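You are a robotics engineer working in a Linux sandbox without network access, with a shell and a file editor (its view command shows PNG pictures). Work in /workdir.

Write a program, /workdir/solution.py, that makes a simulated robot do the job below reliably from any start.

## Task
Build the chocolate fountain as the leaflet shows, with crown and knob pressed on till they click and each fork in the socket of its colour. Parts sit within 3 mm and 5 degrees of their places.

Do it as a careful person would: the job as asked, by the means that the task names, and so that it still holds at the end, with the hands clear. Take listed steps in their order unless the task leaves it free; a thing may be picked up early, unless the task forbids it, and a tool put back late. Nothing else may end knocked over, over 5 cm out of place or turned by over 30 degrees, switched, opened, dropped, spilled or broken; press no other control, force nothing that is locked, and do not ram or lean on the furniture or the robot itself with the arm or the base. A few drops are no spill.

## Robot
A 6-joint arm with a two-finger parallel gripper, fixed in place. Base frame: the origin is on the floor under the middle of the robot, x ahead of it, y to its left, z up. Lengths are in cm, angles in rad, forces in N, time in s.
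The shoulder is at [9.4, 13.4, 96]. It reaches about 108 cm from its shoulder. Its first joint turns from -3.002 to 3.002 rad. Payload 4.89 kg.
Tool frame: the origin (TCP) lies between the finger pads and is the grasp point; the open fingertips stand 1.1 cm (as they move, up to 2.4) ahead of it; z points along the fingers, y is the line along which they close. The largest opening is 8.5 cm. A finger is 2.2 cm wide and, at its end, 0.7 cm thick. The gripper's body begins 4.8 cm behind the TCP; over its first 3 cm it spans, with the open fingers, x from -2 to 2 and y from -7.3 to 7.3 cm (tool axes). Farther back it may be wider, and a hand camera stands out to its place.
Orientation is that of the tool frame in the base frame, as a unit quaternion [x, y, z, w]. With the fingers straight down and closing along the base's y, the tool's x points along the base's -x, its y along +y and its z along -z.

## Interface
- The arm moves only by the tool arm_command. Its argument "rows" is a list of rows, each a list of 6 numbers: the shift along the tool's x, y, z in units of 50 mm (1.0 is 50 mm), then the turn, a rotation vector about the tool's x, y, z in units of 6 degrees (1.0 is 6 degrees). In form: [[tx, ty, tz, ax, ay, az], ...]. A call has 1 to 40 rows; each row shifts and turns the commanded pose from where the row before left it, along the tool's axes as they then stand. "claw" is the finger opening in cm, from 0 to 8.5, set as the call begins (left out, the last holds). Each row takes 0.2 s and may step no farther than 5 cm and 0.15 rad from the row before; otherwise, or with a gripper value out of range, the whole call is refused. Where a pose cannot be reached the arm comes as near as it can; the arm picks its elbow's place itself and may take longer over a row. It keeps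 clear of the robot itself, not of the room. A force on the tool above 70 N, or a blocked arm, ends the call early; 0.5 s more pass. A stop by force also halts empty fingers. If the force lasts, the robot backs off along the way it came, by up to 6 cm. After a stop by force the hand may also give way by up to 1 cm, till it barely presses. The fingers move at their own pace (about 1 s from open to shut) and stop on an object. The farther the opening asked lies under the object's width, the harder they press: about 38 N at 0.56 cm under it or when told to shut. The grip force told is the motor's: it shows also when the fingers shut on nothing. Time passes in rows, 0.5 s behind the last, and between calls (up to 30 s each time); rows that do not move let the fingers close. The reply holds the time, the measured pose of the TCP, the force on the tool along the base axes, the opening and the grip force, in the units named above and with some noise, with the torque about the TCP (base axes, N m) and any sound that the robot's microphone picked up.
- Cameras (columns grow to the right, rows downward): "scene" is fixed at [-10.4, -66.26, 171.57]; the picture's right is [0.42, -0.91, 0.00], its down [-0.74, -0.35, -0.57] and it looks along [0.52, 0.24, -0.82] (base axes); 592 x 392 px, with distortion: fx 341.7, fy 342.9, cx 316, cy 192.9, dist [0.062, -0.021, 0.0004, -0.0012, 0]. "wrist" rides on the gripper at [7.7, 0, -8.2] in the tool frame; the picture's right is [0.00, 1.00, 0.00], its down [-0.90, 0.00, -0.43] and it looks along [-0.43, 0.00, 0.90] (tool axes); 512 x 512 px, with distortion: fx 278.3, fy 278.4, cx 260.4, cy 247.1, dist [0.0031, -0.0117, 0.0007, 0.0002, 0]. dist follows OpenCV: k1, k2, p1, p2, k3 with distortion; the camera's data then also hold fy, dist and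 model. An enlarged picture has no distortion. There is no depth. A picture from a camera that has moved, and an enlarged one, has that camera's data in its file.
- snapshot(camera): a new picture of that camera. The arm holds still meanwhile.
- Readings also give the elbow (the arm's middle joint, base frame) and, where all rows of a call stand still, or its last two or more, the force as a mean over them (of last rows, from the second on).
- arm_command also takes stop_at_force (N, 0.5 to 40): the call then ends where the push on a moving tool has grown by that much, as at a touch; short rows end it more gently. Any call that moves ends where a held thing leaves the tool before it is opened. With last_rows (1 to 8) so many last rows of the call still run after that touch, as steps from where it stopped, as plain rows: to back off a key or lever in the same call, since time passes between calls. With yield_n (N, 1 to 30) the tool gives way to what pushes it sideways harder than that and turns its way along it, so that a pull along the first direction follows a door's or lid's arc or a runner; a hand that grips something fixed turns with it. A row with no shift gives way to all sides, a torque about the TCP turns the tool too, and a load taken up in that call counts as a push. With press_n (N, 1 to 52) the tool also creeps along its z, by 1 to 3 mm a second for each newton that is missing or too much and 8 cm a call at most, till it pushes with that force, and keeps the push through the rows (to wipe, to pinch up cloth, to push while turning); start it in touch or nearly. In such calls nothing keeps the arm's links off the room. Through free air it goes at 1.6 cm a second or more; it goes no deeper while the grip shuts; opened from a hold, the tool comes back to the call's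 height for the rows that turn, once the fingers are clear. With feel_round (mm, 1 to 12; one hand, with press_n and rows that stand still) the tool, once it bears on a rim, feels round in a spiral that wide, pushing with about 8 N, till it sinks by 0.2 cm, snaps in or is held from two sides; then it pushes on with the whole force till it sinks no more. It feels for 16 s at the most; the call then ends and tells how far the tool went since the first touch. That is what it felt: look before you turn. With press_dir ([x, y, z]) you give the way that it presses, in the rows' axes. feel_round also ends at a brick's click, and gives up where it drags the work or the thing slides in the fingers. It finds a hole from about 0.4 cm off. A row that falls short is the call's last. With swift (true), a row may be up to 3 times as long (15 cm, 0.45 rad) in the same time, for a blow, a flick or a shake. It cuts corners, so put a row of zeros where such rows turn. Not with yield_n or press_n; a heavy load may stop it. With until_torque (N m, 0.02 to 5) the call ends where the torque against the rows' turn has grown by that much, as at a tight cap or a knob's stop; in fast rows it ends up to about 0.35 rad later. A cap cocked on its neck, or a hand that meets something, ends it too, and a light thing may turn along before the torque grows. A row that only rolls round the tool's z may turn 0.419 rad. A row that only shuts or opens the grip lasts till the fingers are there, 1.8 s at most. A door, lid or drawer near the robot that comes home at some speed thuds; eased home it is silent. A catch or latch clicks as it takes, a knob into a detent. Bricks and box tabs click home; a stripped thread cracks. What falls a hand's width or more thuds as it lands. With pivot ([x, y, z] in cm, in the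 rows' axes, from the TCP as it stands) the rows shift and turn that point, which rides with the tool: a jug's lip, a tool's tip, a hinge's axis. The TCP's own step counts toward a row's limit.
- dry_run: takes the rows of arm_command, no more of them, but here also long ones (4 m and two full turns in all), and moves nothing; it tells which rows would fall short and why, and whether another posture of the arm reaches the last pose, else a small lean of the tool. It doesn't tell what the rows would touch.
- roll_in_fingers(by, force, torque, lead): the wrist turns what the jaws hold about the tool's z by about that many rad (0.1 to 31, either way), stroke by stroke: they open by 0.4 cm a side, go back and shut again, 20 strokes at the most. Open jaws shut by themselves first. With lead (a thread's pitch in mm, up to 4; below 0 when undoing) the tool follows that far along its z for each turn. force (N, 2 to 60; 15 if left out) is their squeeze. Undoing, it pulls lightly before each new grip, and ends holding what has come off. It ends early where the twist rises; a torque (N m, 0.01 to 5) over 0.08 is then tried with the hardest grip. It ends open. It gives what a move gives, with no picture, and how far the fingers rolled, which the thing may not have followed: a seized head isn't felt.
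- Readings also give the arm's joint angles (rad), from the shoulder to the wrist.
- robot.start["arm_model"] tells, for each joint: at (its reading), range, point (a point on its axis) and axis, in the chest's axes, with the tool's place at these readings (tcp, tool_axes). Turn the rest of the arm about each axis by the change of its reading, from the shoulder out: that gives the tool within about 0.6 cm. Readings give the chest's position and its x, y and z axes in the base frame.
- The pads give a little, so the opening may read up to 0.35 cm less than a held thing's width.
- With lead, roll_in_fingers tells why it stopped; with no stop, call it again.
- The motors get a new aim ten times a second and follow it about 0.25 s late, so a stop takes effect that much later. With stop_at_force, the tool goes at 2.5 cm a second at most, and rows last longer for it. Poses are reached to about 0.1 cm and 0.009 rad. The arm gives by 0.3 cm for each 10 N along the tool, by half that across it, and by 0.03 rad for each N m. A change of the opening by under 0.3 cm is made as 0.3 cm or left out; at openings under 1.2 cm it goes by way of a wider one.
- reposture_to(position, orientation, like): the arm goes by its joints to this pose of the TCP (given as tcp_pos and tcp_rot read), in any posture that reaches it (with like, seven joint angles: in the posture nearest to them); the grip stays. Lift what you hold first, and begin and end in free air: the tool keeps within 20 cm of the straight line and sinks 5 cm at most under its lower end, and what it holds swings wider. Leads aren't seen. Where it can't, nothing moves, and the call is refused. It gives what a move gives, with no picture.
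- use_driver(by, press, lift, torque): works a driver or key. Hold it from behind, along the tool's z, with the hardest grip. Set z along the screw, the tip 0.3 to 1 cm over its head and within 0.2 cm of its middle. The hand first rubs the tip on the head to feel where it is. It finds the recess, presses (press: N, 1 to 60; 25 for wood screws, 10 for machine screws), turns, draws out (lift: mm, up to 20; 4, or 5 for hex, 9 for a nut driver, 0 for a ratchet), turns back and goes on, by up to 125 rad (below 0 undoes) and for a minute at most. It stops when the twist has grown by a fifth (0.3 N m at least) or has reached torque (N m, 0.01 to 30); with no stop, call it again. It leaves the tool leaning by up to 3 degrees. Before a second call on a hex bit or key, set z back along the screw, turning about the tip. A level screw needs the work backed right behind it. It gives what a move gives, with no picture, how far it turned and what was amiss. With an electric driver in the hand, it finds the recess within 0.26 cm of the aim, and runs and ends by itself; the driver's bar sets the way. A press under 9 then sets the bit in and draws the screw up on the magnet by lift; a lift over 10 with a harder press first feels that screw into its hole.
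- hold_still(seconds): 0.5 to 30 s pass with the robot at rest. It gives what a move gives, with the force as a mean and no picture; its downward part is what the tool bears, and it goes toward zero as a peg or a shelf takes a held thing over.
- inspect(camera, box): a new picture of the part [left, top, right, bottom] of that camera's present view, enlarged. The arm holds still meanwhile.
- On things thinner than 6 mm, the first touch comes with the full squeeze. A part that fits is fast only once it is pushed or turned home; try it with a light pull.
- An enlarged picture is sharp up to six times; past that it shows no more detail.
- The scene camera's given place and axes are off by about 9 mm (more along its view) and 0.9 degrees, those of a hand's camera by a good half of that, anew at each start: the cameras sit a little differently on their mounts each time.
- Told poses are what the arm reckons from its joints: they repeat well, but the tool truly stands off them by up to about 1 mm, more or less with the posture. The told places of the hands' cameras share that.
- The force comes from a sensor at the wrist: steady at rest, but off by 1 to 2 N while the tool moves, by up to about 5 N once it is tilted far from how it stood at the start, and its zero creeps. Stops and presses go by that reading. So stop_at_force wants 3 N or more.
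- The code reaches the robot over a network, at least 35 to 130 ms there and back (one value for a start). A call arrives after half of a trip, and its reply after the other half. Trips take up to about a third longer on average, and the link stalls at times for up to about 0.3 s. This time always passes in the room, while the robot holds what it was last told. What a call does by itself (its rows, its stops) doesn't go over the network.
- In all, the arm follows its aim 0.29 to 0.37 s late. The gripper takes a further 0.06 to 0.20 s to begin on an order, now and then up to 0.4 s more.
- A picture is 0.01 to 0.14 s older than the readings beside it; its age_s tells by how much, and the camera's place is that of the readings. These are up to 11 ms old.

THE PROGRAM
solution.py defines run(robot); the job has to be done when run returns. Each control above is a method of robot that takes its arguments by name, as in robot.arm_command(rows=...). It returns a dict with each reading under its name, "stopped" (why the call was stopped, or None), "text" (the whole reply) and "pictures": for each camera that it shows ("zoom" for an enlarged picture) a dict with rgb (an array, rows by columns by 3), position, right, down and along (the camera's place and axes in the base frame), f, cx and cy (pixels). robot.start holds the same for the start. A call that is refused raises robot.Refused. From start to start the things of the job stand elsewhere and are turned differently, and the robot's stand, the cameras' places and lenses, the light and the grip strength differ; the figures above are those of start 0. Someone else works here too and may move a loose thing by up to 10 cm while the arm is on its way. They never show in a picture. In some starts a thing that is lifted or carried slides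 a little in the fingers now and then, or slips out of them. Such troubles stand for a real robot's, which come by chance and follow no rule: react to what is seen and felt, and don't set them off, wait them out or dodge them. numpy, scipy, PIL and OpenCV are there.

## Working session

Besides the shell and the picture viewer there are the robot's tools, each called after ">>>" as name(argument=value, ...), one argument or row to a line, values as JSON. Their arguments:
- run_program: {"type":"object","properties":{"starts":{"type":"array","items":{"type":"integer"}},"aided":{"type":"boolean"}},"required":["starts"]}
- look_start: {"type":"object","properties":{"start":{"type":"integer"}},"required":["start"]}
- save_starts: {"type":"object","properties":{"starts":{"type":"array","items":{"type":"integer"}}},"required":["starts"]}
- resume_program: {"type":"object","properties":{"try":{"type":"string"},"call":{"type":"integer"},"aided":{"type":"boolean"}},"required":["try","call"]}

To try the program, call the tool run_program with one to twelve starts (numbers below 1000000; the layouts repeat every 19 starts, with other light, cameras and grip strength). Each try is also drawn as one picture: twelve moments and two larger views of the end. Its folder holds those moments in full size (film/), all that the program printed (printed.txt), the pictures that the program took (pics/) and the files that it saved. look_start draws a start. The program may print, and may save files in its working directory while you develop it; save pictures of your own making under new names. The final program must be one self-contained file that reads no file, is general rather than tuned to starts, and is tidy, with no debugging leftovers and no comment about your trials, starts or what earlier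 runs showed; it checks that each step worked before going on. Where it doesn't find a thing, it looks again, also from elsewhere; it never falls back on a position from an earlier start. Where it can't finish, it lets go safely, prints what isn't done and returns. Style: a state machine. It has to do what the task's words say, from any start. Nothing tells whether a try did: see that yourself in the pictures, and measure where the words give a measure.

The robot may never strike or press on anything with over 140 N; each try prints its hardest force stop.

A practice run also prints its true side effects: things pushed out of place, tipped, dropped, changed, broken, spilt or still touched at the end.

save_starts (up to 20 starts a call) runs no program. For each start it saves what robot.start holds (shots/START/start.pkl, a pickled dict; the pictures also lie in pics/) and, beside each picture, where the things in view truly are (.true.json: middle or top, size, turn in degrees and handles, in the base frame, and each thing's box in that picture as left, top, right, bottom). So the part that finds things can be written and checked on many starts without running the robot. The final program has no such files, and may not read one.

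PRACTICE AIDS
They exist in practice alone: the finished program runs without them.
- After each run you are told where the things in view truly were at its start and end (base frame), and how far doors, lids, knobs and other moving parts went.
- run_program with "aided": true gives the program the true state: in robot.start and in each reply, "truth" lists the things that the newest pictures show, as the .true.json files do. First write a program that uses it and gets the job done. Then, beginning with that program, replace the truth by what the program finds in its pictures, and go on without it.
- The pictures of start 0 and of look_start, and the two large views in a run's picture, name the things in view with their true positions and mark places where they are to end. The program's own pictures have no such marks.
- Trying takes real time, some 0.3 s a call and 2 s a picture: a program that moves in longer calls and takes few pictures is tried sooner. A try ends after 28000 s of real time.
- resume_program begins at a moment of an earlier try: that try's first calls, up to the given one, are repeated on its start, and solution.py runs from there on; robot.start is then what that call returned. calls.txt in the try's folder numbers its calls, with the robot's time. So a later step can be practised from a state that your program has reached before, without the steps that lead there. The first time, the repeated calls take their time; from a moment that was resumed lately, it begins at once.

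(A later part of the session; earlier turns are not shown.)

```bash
                arm.feel(shifted(tool, -UP * 1.2), force, 0.06)
        arm.travel(straight(arm.aim, shifted(tool, UP * 4), 1.5))
        if "snap" not in arm.sounds:
            raise Trouble("it has not clicked")
        self.clicked.add(part)
        arm.set_fingers(part.opening)
        return State.VERIFY

    def verify(self):
        part, seat = self.part, self.scene.seat(self.part)
        self.arm.wait(1.0)
        if not self.is_seated(part, self.fit_seated([self.camera.close(part.hull(seat), 1.0)], part, seat)):
            raise Trouble("it is not seen on its seat")
        return self.note_fitted()

    def recover(self):
        arm, give_up = self.arm, self.troubles[self.part] >= self.MOST_TROUBLES
        arm.wait(1.5)
        if self.held is not None and arm.width > 0.12:
            self.refits += 1
            return State.PUT_BACK if give_up or self.refits > 2 else State.CARRY
        self.held = None
        if self.part is None:
            return State.PARK if give_up else State.SURVEY
        if arm.opening < self.part.opening:
            arm.set_fingers(min(OPEN, max(self.part.opening, arm.width + 1)))
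        self.lift_clear()
        return State.PARK if give_up else State.SEARCH

    def search(self):
        part, scene = self.part, self.scene
        # The part is under the hand if it has slipped, and near its last place if it has been moved.
        target = np.array([*self.arm.tool[:2, 3], TABLE + 2])
        scene.loose.pop(part, None)
        self.arm.rise(0)
        pictures = self.look_round(viewpoints(scene.room(), target, 38, 3), self.camera.wide)
        seated = self.fit_seated(pictures, part, scene.seat(part))
        view = scene.top_view(pictures, target, 24)
        match = scene.find(view, part)
        if self.is_seated(part, seated) and seated.support > match.support:
            scene.loose[part] = seated.at
            return State.PRESS if part.press_width and part not in self.clicked else self.note_fitted()
        if match.support < self.SEEN:
            return State.SURVEY
        scene.put(part, match.at)
        return State.APPROACH

    def put_back(self):
        goal = self.scene.loose[self.part] @ inverse(self.held)
        self.lift_clear()
        self.go(shifted(goal, UP * 3.5))
        self.arm.settle(shifted(goal, UP * 2.5))
        self.lower(goal)
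        self.release()
        return State.PARK if self.troubles[self.part] >= self.MOST_TROUBLES else State.SEARCH

    def inspect(self):
        scene = self.scene
        hull = np.vstack([part.hull(at) for part, at in scene.places().items()])
        tools = viewpoints(scene.room(), apply(scene.base, (4, 0, 10)), 36, 3)
        pictures = self.look_round(tools, lambda: self.camera.close(hull, 1))
        for part in LEAFLET_ORDER:
            match = self.fit_seated(pictures, part, scene.seat(part))
            if match.points > 100 and not self.is_seated(part, match):
                print(f"The {part.name} is not seen on its seat.")
        return State.PARK

    def park(self):
        self.lift_clear()
        self.look_round(survey_poses(0)[1:2], lambda: None)
        return State.DONE


def run(robot):
    Job(robot).run()
E
cat > src/dbg.py <<'E'

# ---------------------------------------------------------------- development only
import pickle as _pickle, time as _time, traceback as _tb, builtins as _b
class _Spy:
    def __init__(s,robot):
        s._r=robot; s.start=robot.start; s.Refused=robot.Refused; s.log=[]; s.n=0; s.truth={t['name']:t for t in robot.start.get('truth',[])}; s.t=0; s.tag=''
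    def __getattr__(s,name):
        def call(**k):
            s.n+=1; rep=getattr(s._r,name)(**k)
            s.truth.update({t['name']:t for t in rep.get('truth',[])}); s.t=rep.get('t',s.t)
            s.log.append(dict(n=s.n,call=name,tag=s.tag,args={a:b for a,b in k.items() if a!='rows'},rows=len(k.get('rows',[])),**{a:b for a,b in rep.items() if a not in('pictures',)}))
            if rep.get('stopped') and name!='dry_run': note('    stop',rep['stopped'][:60],np.array(rep['tcp_pos']),np.array(rep['wrist_force']),rep['width'],rep.get('heard',''))
            elif rep.get('heard'): note('    heard',rep['heard'])
            if 'would fall short' in rep: note('    dry',rep['would fall short'][:120])
            return rep
        return call
_file=open('log.txt','w',buffering=1); _states=[]
def note(*a):
    _b.print(f'[{_spy.n} {_spy.t:.0f}s]',*[np.round(x,2).tolist() if isinstance(x,np.ndarray) else round(float(x),2) if isinstance(x,float) else x for x in a],file=_file)
def print(*a):
    note('!!',*a); _b.print(f'[{_spy.n}]',*a)
def _true(part):
    return next((t for n,t in _spy.truth.items() if n.replace('fountain ','').replace('dipping ','').replace('speed ','')==part.name),None)
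def _err(part,at):
    t=_true(part)
    return '' if t is None or at is None else f"err {np.round(part.middle(at)-t['centre'],2).tolist()} tilt {t['tilt']}"
def _wrap_state(name):
    f=getattr(Job,name)
    def g(s):
        _spy.tag=name+' '+(s.part.name if s.part else ''); note(_spy.tag.upper(),'cpu',round(_time.process_time()))
        _states.append(dict(n=_spy.n,state=name,part=s.part and s.part.name,mount=s.camera.mount,base=s.scene.base,held=s.held,loose={p.name:a for p,a in s.scene.loose.items()},fitted=[p.name for p in s.scene.fitted],table=s.scene.table,half=s.scene.half_table,leaflet=s.scene.leaflet,stand=s.scene.auger_stand,aim=s.arm.aim,sockets={p.name:a for p,a in s.scene.sockets.items()}))
        return f(s)
    setattr(Job,name,g)
for _s in State:
    if _s is not State.DONE: _wrap_state(_s.name.lower())
def _wrap(owner,name,say):
    f=owner[name] if isinstance(owner,dict) else getattr(owner,name)
    def g(*a,**k):
        r=f(*a,**k); say(r,*a,**k); return r
    owner.__setitem__(name,g) if isinstance(owner,dict) else setattr(owner,name,g)
def _m(label,part,m): note('  ',label,part.name,m.support,m.points,*((part.middle(m.at),round(math.degrees(slant(m.at)),1)) if m.at is not None else ()),_err(part,m.at))
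_wrap(globals(),'fit_held',lambda r,p,part,e,*a,**k:(_m('held',part,r),note('     moved',part.middle(r.at)-part.middle(e))))
_wrap(globals(),'fit_resting',lambda r,ps,part,*a,**k:_m('look',part,r) if _spy.tag.split()[0] in('approach','grasp') else None)
_wrap(globals(),'search',lambda r,v,part,*a,**k:_m('search'+' fallen'*k['fallen'],part,r))
_wrap(Job,'fit_seated',lambda r,s,ps,part,at:(_m('seated',part,r),note('     off',part.middle(r.at)-part.middle(at))))
_wrap(Job,'make_plan',lambda r,s:note('   plan',s.plan.cost,'tilt',round(math.degrees(math.pi-slant(s.grasp_pose()))),'roll',solve_arm([s.grasp_pose(),s.plan.seat@inverse(s.plan.held)])[1][:,5],'spin',round(math.degrees(turn_between(s.scene.base,s.plan.seat)[2]))))
_wrap(Job,'lower',lambda r,s,goal:note('   lowered',r,s.arm.tool[:3,3]-goal[:3,3],s.arm.width))
_wrap(Scene,'survey_furniture',lambda r,s,p:note('   table',s.table[:2,3],s.half_table,s.leaflet[:3,3],'base',s.base[:2,3],math.degrees(bearing(s.base[:3,0]))))
_wrap(globals(),'sight_base',lambda r,*a:note('   base',r.support,r.points))
_run=run
def run(robot):
    global _spy
    _spy=_Spy(robot)
    try: _run(_spy)
    except BaseException:
        _tb.print_exc(file=_file); raise
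    finally:
        _pickle.dump(_spy.log,open('log.pkl','wb')); _pickle.dump(_states,open('states.pkl','wb')); note('cpu',_time.process_time())
E
cat > build.sh <<'E'
#!/bin/sh
# ./build.sh [dbg]
cd /workdir; cat src/a_head.py src/b_shapes.py src/b_things.py src/c_arm.py src/d_vision.py src/e_search.py src/f_plan.py src/g_job.py > solution.py
[ "$1" = dbg ] && cat src/dbg.py >> solution.py
python3 -c "import ast;ast.parse(open('/workdir/solution.py').read())"; wc -l solution.py
E
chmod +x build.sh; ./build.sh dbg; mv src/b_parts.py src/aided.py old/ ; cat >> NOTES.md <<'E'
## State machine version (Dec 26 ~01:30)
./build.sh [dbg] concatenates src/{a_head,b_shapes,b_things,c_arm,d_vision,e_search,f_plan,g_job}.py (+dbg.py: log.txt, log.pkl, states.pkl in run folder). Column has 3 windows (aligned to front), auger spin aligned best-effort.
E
```

```text
1581 solution.py
```

>>> run_program(
  starts=[20],
  aided=true,
)

```text
start 20: the program ran to its end; ended at 55 s after 31 calls; force stops 0; side effects: none; picture: runs/014_start20/film.png
truly, at the start (base frame, cm): fountain base middle [50.0, -42.8, 77.5], turned 135.0 degrees; fountain basin middle [70.3, -30.1, 75.7], turned -146.0 degrees; auger middle [35.4, -52.6, 81.0], turned -118.0 degrees; fountain column middle [33.3, -37.4, 81.1], turned 40.0 degrees; large tier middle [40.9, -71.8, 75.2], turned 33.0 degrees; medium tier middle [89.8, -26.2, 75.2], turned 46.0 degrees; small tier middle [62.9, -7.7, 75.2], turned -120.0 degrees; green dipping fork middle [50.5, -14.7, 76.0], turned -136.0 degrees; red dipping fork middle [47.6, -17.5, 76.0], turned -136.0 degrees; blue dipping fork middle [44.7, -20.3, 76.0], turned -136.0 degrees; yellow dipping fork middle [41.8, -23.2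, 76.0], turned -136.0 degrees; fountain crown middle [78.7, 0.3, 75.1], turned -165.0 degrees; speed knob middle [69.3, 3.3, 74.9], turned -68.0 degrees; fork rest middle [46.3, -19.1, 74.9], turned -136.0 degrees
truly, at the end (base frame, cm): fountain base middle [50.0, -42.8, 77.5], turned 135.0 degrees; fountain basin middle [70.3, -30.1, 75.7], turned -146.0 degrees; auger middle [35.4, -52.6, 81.0], turned -118.0 degrees; fountain column middle [33.3, -37.4, 81.1], turned 40.0 degrees; large tier middle [40.9, -71.8, 75.2], turned 33.0 degrees; medium tier middle [89.8, -26.2, 75.2], turned 46.0 degrees; small tier middle [62.9, -7.7, 75.2], turned -120.0 degrees; green dipping fork middle [50.5, -14.7, 76.0], turned -136.0 degrees; red dipping fork middle [47.6, -17.5, 76.0], turned -136.0 degrees; blue dipping fork middle [44.7, -20.3, 76.0], turned -136.0 degrees; yellow dipping fork middle [41.8, -23.2, 76.0], turned -136.0 degrees; fountain crown middle [78.7, 0.3, 75.1], turned -165.0 degrees; speed knob middle [69.3, 3.3, 74.9], turned -68.0 degrees
[18] table, calibrate: there is no place to look from
[19] table, survey: there is no place to look from
[20] table, survey: there is no place to look from
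[21] table, survey: there is no place to look from
[22] table, survey: there is no place to look from
[23] table, survey: there is no place to look from
[24] table, survey: there is no place to look from
[25] table, survey: there is no place to look from
[26] table, survey: there is no place to look from
[27] table, survey: there is no place to look from
[28] table, survey: there is no place to look from
[29] table, survey: there is no place to look from
[31] table, park: there is no place to look from
[31] Not done: knob, basin, auger, column, large tier, medium tier, small tier, crown, blue fork, green fork, yellow fork, red fork.
```

```bash
cd /workdir && wc -l src/*.py && cat build.sh && cat runs/014_start20/log.txt | head -60 && ls runs/014_start20 runs/014_start20/pics
```

```text
  105 src/a_head.py
  108 src/b_shapes.py
  117 src/b_things.py
  234 src/c_arm.py
  210 src/d_vision.py
   58 src/dbg.py
  223 src/e_search.py
  142 src/f_plan.py
  384 src/g_job.py
 1581 total
#!/bin/sh
# ./build.sh [dbg]
cd /workdir; cat src/a_head.py src/b_shapes.py src/b_things.py src/c_arm.py src/d_vision.py src/e_search.py src/f_plan.py src/g_job.py > solution.py
[ "$1" = dbg ] && cat src/dbg.py >> solution.py
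python3 -c "import ast;ast.parse(open('/workdir/solution.py').read())"; wc -l solution.py
[0 0s] SURVEY  cpu 1
[18 19s] CALIBRATE  cpu 1
[18 19s]    base 0.83 918
[18 19s]    base 0.76 939
[18 19s]    base 0.81 840
[18 19s]    base 0.2 867
[18 19s]    base 0.36 919
[18 19s]    base 0.36 896
[18 19s]    table [83.34, -21.81] [32.849998474121094, 34.81999969482422] [54.13, 28.29, 87.29] base [48.15, -45.51] 44.5
[18 19s] !! table, calibrate: there is no place to look from
[18 19s] RECOVER  cpu 7
[19 27s] SURVEY  cpu 7
[19 27s] !! table, survey: there is no place to look from
[19 27s] RECOVER  cpu 7
[20 30s] SURVEY  cpu 7
[20 30s] !! table, survey: there is no place to look from
[20 30s] RECOVER  cpu 8
[21 32s] SURVEY  cpu 8
[21 32s] !! table, survey: there is no place to look from
[21 32s] RECOVER  cpu 8
[22 34s] SURVEY  cpu 8
[22 34s] !! table, survey: there is no place to look from
[22 34s] RECOVER  cpu 8
[23 36s] SURVEY  cpu 8
[23 36s] !! table, survey: there is no place to look from
[23 36s] RECOVER  cpu 9
[24 39s] SURVEY  cpu 9
[24 39s] !! table, survey: there is no place to look from
[24 39s] RECOVER  cpu 9
[25 41s] SURVEY  cpu 9
[25 41s] !! table, survey: there is no place to look from
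[25 41s] RECOVER  cpu 9
[26 44s] SURVEY  cpu 9
[26 44s] !! table, survey: there is no place to look from
[26 44s] RECOVER  cpu 10
[27 46s] SURVEY  cpu 10
[27 46s] !! table, survey: there is no place to look from
[27 46s] RECOVER  cpu 10
[28 48s] SURVEY  cpu 10
[28 48s] !! table, survey: there is no place to look from
[28 48s] RECOVER  cpu 10
[29 51s] SURVEY  cpu 10
[29 51s] !! table, survey: there is no place to look from
[29 51s] RECOVER  cpu 11
[30 53s] PARK  cpu 11
[31 54s] !! table, park: there is no place to look from
[31 54s] !! Not done: knob, basin, auger, column, large tier, medium tier, small tier, crown, blue fork, green fork, yellow fork, red fork.
[31 54s] cpu 10.71
runs/014_start20:
calls.txt
film
film.png
log.pkl
log.txt
pics
printed.txt
solution.py
states.pkl

runs/014_start20/pics:
000_scene.json
000_scene.png
000_wrist.json
000_wrist.png
003_wrist.json
003_wrist.png
007_wrist.json
007_wrist.png
010_wrist.json
010_wrist.png
014_wrist.json
014_wrist.png
017_wrist.json
017_wrist.png
021_wrist.json
021_wrist.png
```

```bash
cd /workdir && cat src/a_head.py src/b_shapes.py src/b_things.py
```

```text
"""Builds the chocolate fountain in the order of its leaflet.

The hand's camera surveys the table and is calibrated on the fountain's base. Each part is then found by its
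outline, taken, measured in the fingers, felt onto its seat and checked. A part that has been moved or has
slipped out of the fingers is looked for and taken again.

Lengths are in cm and angles in rad. A pose is a 4 x 4 matrix in the robot's base frame. A part's frame has
its origin in the middle of its foot and z along its axis.
"""
import math
from collections import Counter
from dataclasses import dataclass
from enum import Enum, auto
from functools import cached_property

import cv2
import numpy as np
from scipy.ndimage import maximum_filter, uniform_filter1d
from scipy.optimize import least_squares, linear_sum_assignment
from scipy.spatial import ConvexHull
from scipy.spatial.transform import Rotation

TABLE = 74.0
UP = np.array([0.0, 0.0, 1.0])


class Trouble(Exception):
    """A step did not work."""


# ---------------------------------------------------------------- poses

def pose(position=(0, 0, 0), rotation=np.eye(3)):
    matrix = np.eye(4)
    matrix[:3, :3], matrix[:3, 3] = rotation, position
    return matrix


def turn(vector):
    return Rotation.from_rotvec(vector).as_matrix()


def turn_between(start, goal):
    """The rotation vector from one pose to another, in the axes of the first."""
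    return Rotation.from_matrix(start[:3, :3].T @ goal[:3, :3]).as_rotvec()


def upright(position, yaw=0.0):
    return pose(position, turn(UP * yaw))


def spun(matrix, yaw):
    return matrix @ upright((0, 0, 0), yaw)


def shifted(matrix, offset):
    return pose(matrix[:3, 3] + offset, matrix[:3, :3])


def inverse(matrix):
    return pose(-matrix[:3, :3].T @ matrix[:3, 3], matrix[:3, :3].T)


def apply(matrix, points):
    return np.asarray(points) @ matrix[:3, :3].T + matrix[:3, 3]


def unit(vectors):
    return vectors / np.maximum(np.linalg.norm(vectors, axis=-1, keepdims=True), 1e-9)


def distance(first, second):
    return float(np.linalg.norm(np.subtract(first, second)))


def level(heading):
    return np.array([math.cos(heading), math.sin(heading), 0.0])


def bearing(vector):
    return math.atan2(vector[1], vector[0])


def slant(matrix):
    """The angle between a frame's z and the vertical."""
    return math.acos(np.clip(matrix[2, 2], -1, 1))


def towards(direction):
    """The least rotation that takes z to that direction."""
    return Rotation.align_vectors(direction, UP)[0].as_matrix()


def attitude(heading, tilt=0.0):
    """The tool's rotation: its camera looks towards heading, and its fingers swing that way by tilt."""
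    return Rotation.from_euler("ZY", [heading, -tilt]).as_matrix() @ np.diag([-1.0, 1.0, -1.0])


def span(reach, step):
    count = round(reach / step)
    return np.arange(-count, count + 1) * step


HEADINGS = np.linspace(0, math.tau, 36, endpoint=False)


# ---------------------------------------------------------------- shapes

class Turned:
    """A turned body. Its section lists (radius, height), outwards along the foot and back over the top."""

    CELL = 0.04

    def __init__(self, *section, spot=(0.0, 0.0), rings=True):
        self.section, self.spot, self.rings = np.array(section, float), np.array([*spot, 0.0]), rings
        self.normals = unit((np.roll(self.section, -1, 0) - self.section)[:, ::-1] * [1, -1])
        self.radius, self.height = self.section.max(0)
        self.middle, self.size = self.spot + UP * self.height / 2, math.hypot(self.radius, self.height / 2)
        self.solid = np.zeros((int(self.height / self.CELL) + 4, int(self.radius / self.CELL) + 4), np.uint8)
        cv2.fillPoly(self.solid, [np.round(self.section / self.CELL).astype(np.int32) + [0, 1]], 1)
        self.solid = cv2.erode(self.solid, np.ones((5, 5)))

    def contains(self, points):
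        points = points - self.spot
        row = np.clip(points[..., 2] / self.CELL + 1.5, 0, self.solid.shape[0] - 1)
        column = np.minimum(np.hypot(points[..., 0], points[..., 1]) / self.CELL + 0.5, self.solid.shape[1] - 1)
        return self.solid[row.astype(int), column.astype(int)] > 0

    def edges(self, eye):
        """Points and directions of its creases and of its contour as seen from the eye."""
        eye, pieces = eye - self.spot, []
        for k, (radius, z) in enumerate(self.section):
            if radius == 0:
                continue
            out = circle(1, 0, int(min(72, 20 + 12 * radius)))
            ring = out * radius + UP * z
            normals = self.normals[[k - 1, k]]
            before, after = (((out * n[0] + UP * n[1]) * (eye - ring)).sum(1) > 0 for n in normals)
            shown = (before | after) if normals[0] @ normals[1] < 0.75 else (before != after)
            pieces.append((ring[shown & self.rings], np.cross(UP, out)[shown & self.rings]))
            next_radius, next_z = self.section[(k + 1) % len(self.section)]
            across, upward = normals[1]
            if across > 0 and next_z - z > 0.3:
                cosine = (radius - upward * (eye[2] - z) / across) / max(math.hypot(eye[0], eye[1]), 1e-6)
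                for sign in (-1, 1) if abs(cosine) < 1 else ():
                    side = level(bearing(eye) + sign * math.acos(cosine))
                    pieces.append(line(side * radius + UP * z, side * next_radius + UP * next_z))
        points, directions = map(np.vstack, zip(*pieces))
        return points + self.spot, directions


class Screw:
    """A screw's flight round the z axis. Its upper face crosses the x axis at the height phase."""

    def __init__(self, radius, bottom, top, pitch, thickness, phase):
        self.radius, self.bottom, self.top = radius, bottom, top
        self.pitch, self.thickness, self.phase = pitch, thickness, phase
        self.middle, self.size = UP * top / 2, math.hypot(radius, top / 2)

    def contains(self, points):
        x, y, z = np.moveaxis(points, -1, 0)
        depth = (self.phase + np.arctan2(y, x) / math.tau * self.pitch - z) % self.pitch
        return (np.hypot(x, y) < self.radius - 0.04) & (depth < self.thickness) & (z > self.bottom) & (z < self.top)

    def edges(self, eye):
        z = np.arange(self.top, self.bottom, -self.pitch / 24)
        angles = (z - self.phase) / self.pitch * math.tau
        rim = np.stack([self.radius * np.cos(angles), self.radius * np.sin(angles), z], 1)
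        return np.vstack([rim, rim - UP * self.thickness]), np.tile(unit(np.gradient(rim, axis=0)), (2, 1))


class Block:
    """A convex body with these corners."""

    def __init__(self, corners):
        self.corners, self.faces = corners, ConvexHull(corners).equations
        self.middle = corners.mean(0)
        self.size = np.linalg.norm(corners - self.middle, axis=1).max()

    def contains(self, points):
        return (points @ self.faces[:, :3].T + self.faces[:, 3] < 0).all(-1)


def circle(radius, z, count):
    angles = np.linspace(0, math.tau, count, endpoint=False)
    return np.stack([radius * np.cos(angles), radius * np.sin(angles), np.full(count, float(z))], 1)


def line(start, end, spacing=0.2):
    count = math.ceil(np.linalg.norm(end - start) / spacing)
    return start + np.outer((np.arange(count) + 0.5) / count, end - start), np.tile(unit(end - start), (count, 1))


def hidden(points, eye, bodies):
    """Which of the points lie behind one of the bodies, given as (shapes, pose)."""
    result = np.zeros(len(points), bool)
    for shapes, at in bodies:
        starts = apply(inverse(at), points)
        ways = unit(eye - points) @ at[:3, :3]
        for shape in shapes:
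            size, offset = shape.size, shape.middle - starts
            nearest = (offset * ways).sum(1)
            rays = np.flatnonzero(~result & ((offset ** 2).sum(1) - nearest ** 2 < size ** 2) & (nearest > -size))
            lengths = np.maximum(nearest[rays, None] + np.arange(-size, size, 0.12), 0)
            result[rays] = shape.contains(starts[rays, None] + lengths[..., None] * ways[rays, None]).any(1)
    return result


def outline(shapes, at, eye, others=()):
    """Points and directions of the edges that an eye sees on the shapes, in their own frame."""
    points, directions = map(np.vstack, zip(*(shape.edges(apply(inverse(at), eye)) for shape in shapes)))
    seen = ~hidden(apply(at, points), eye, [(shapes, at), *others])
    return points[seen], directions[seen]


# ---------------------------------------------------------------- the fountain

# A colour is a tone (see tones) and its spread.
STEEL = (0.06, -0.12, 4.8), (0.09, 0.10, 1.0)
WHITE = (0.03, -0.10, 5.3), (0.07, 0.10, 0.45)
BLACK = (0.05, -0.06, 3.8), (0.10, 0.12, 0.7)
GOLD = (0.28, -0.90, 4.3), (0.15, 0.28, 1.0)
COLOURS = {"blue": ((-0.28, 0.42, 4.6), (0.25, 0.3, 1.0)), "green": ((-0.42, -0.48, 4.5), (0.25, 0.2, 1.0)),
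           "yellow": ((0.13, -1.05, 5.0), (0.12, 0.35, 0.6)), "red": ((0.92, -0.08, 4.5), (0.28, 0.2, 1.0))}

# The base's frame lies on the table under the hub, with x towards the knob's pin.
SOCKETS = [(6.4, 8.8), (10.0, 5.2), (10.0, -5.2), (6.4, -8.8)]
PIN = (10.6, 0.0)
HOUSING = [Turned((0, 2.05), (6.95, 2.05), (6.95, 3.95), (6.8, 4.25), (6.5, 4.4), (5.8, 4.4), (5.8, 4.45), (0, 4.45)),
           Turned((0, 4.47), (1.26, 4.47), (1.26, 6.77), (1.06, 7.0), (0.57, 7.0), (0.42, 6.8), (0.42, 5.2), (0, 5.2))]
BASE = HOUSING + [Turned((0.45, 2), (0.93, 2), (0.93, 6.0), (0.61, 6.0), (0.45, 5.85), spot=spot) for spot in SOCKETS]
BASE_MIDDLE = (2.7, 0.0, 4.0)
AUGER_STAND = Turned((0.5, 0), (2.8, 0), (2.8, 1.8), (0.5, 1.8))


def base_drums(base):
    drums = [(BASE_MIDDLE[:2], 11.0, 2.0), ((0, 0), 7.0, 4.5), ((0, 0), 1.25, 7.0), (PIN, 0.3, 3.0)]
    drums += [(spot, 0.95, 6.0) for spot in SOCKETS]
    return [(*apply(base, [*spot, 0])[:2], radius, TABLE + top) for spot, radius, top in drums]


@dataclass(eq=False)
class Part:
    """Heights are those in the part's own frame, except seat."""
    name: str
    shapes: list
    colour: tuple
    core: np.ndarray          # points inside it, which show its colour from any side
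    bulk: list                # (radius, bottom, top)
    width: float              # between the fingers
    grip: float               # the height at which it is taken
    seat: float               # the height of its foot over the table in the finished fountain
    entry: float              # how far over its seat it begins to slide on
    grip_radius: float = 0.0  # for a part that is taken by its wall
    let_go: float = 0.0       # how far over its seat the hand has to let it slide on by itself
    press_width: float = 0.0  # for a part that clicks: the opening at which the fingertips bear on its top
    symmetry: int = 0         # for a part that is not round: how often it repeats in a full turn

    @property
    def height(self):
        return self.bulk[-1][2]

    @property
    def radius(self):
        return max(radius for radius, _, _ in self.bulk)

    @property
    def opening(self):
        return self.width + 1.5

    @cached_property
    def balls(self):
        balls = []
        for radius, bottom, top in self.bulk:
            size = min(radius, (top - bottom) / 2)
            for z in np.linspace(bottom + size, top - size, math.ceil((top - bottom) / size) - 1):
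                ring = circle(radius - size, z, 10) if radius > 1.3 * size else [UP * z]
                balls += [(*centre, size) for centre in ring]
        return np.array(balls)

    def middle(self, at):
        return apply(at, UP * self.height / 2)

    def hull(self, at):
        return apply(at, np.vstack([circle(radius, z, 12) for radius, *ends in self.bulk for z in ends]))

    def drums(self, at):
        if slant(at) < 0.1:
            return [(*at[:2, 3], radius, at[2, 3] + top) for radius, _, top in self.bulk]
        return [(x, y, radius, z + radius) for x, y, z, radius in carry_balls(at[None], self.balls)[0]]


def tier(size, rim, bore, seat, let_go=0.0):
    collar = bore + 0.41
    shape = Turned((bore, 1.26), (rim - 0.5, 0), (rim, 0), (rim, 0.27), (collar, 1.5), (collar, 2.5), (bore, 2.5))
    return Part(f"{size} tier", [shape], STEEL, circle(rim - 0.8, 0.5, 16), [(rim, 0, 1.5), (collar, 1.5, 2.5)],
                width=2 * collar, grip=1.65, seat=seat, entry=17.75 - seat, let_go=let_go)


def fork(colour):
    handle = Turned((0, 3.55), (0.65, 3.55), (0.65, 10.2), (0.58, 10.43), (0.42, 10.57), (0.2, 10.6), (0, 10.6))
    tines = Turned((0, 0), (0.36, 0), (0.36, 2.1), (0.13, 2.2), (0.13, 3.55), (0, 3.55), rings=False)
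    return Part(f"{colour} fork", [handle, tines], COLOURS[colour], np.outer(np.arange(3.9, 10.4, 0.4), UP),
                [(0.4, 0, 3.5), (0.65, 3.5, 10.6)], width=1.3, grip=7.05, seat=2.4, entry=3.6)


KNOB = Part("knob", [Turned((0, 0), (1.19, 0), (1.19, 1.58), (1.13, 1.72), (1.0, 1.78), (0, 1.8))],
            BLACK, circle(0.7, 1.0, 10), [(1.2, 0, 1.8)], width=2.4, grip=0.5, seat=2.0, entry=1.0, press_width=0.6)
BASIN = Part("basin",
             [Turned((1.32, 0), (6.1, 0), (7.95, 1.65), (8.0, 3.37), (7.65, 3.37), (7.6, 1.68), (6.0, 0.28), (1.32, 0.28))],
             STEEL, circle(4.0, 0.2, 16), [(8.0, 0, 3.4)], width=0.4, grip=1.85, seat=4.5, entry=2.5, grip_radius=7.82)
AUGER = Part("auger",
             [Turned((0, 0), (0.37, 0), (0.37, 1.8), (0.9, 1.8), (0.9, 2.05), (0.44, 2.05), (0.44, 12.65), (0.3, 12.8),
                     (0, 12.8)), Screw(1.11, 2.3, 12.5, 1.645, 0.25, 12.05)],
             WHITE, np.outer([3.9, 7.4, 10.4, 12.4], UP), [(0.4, 0, 1.8), (1.1, 1.8, 12.8)],
             width=2.2, grip=7.5, seat=5.2, entry=1.8, symmetry=1)
COLUMN = Part("column",
              [Turned((1.32, 0), (2.38, 0), (2.38, 4.55), (2.13, 4.8), (2.13, 7.8), (1.88, 8.03), (1.88, 10.89),
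                      (1.62, 11.1), (1.62, 14.15), (1.32, 14.15))],
              STEEL, circle(1.47, 14.0, 10), [(2.38, 0, 4.7), (2.13, 4.7, 7.9), (1.88, 7.9, 11.0), (1.62, 11.0, 14.2)],
              width=3.75, grip=8.5, seat=4.8, entry=13.2, symmetry=3)
CROWN = Part("crown",
             [Turned((1.7, 0), (2.05, 0), (2.05, 0.7), (2.6, 1.3), (2.6, 2.2), (2.3, 2.2), (2.19, 1.43), (1.34, 1.1),
                     (1.34, 0.75), (1.7, 0.75))],
             GOLD, circle(2.1, 1.2, 12), [(2.6, 0, 2.2)], width=5.2, grip=1.0, seat=18.2, entry=0.8, press_width=4.1)
TIERS = [tier("large", 5.86, 2.19, 8.55, let_go=2.25), tier("medium", 4.77, 1.94, 11.75), tier("small", 3.73, 1.69, 14.75)]
FORKS = [fork(colour) for colour in COLOURS]
LEAFLET_ORDER = [KNOB, BASIN, AUGER, COLUMN, *TIERS, CROWN, *FORKS]
# A small part's outline can be mistaken for a piece of a large one's, so the large ones are searched first.
SEARCH_ORDER = [BASIN, *TIERS, AUGER, COLUMN, CROWN, *FORKS, KNOB]
```

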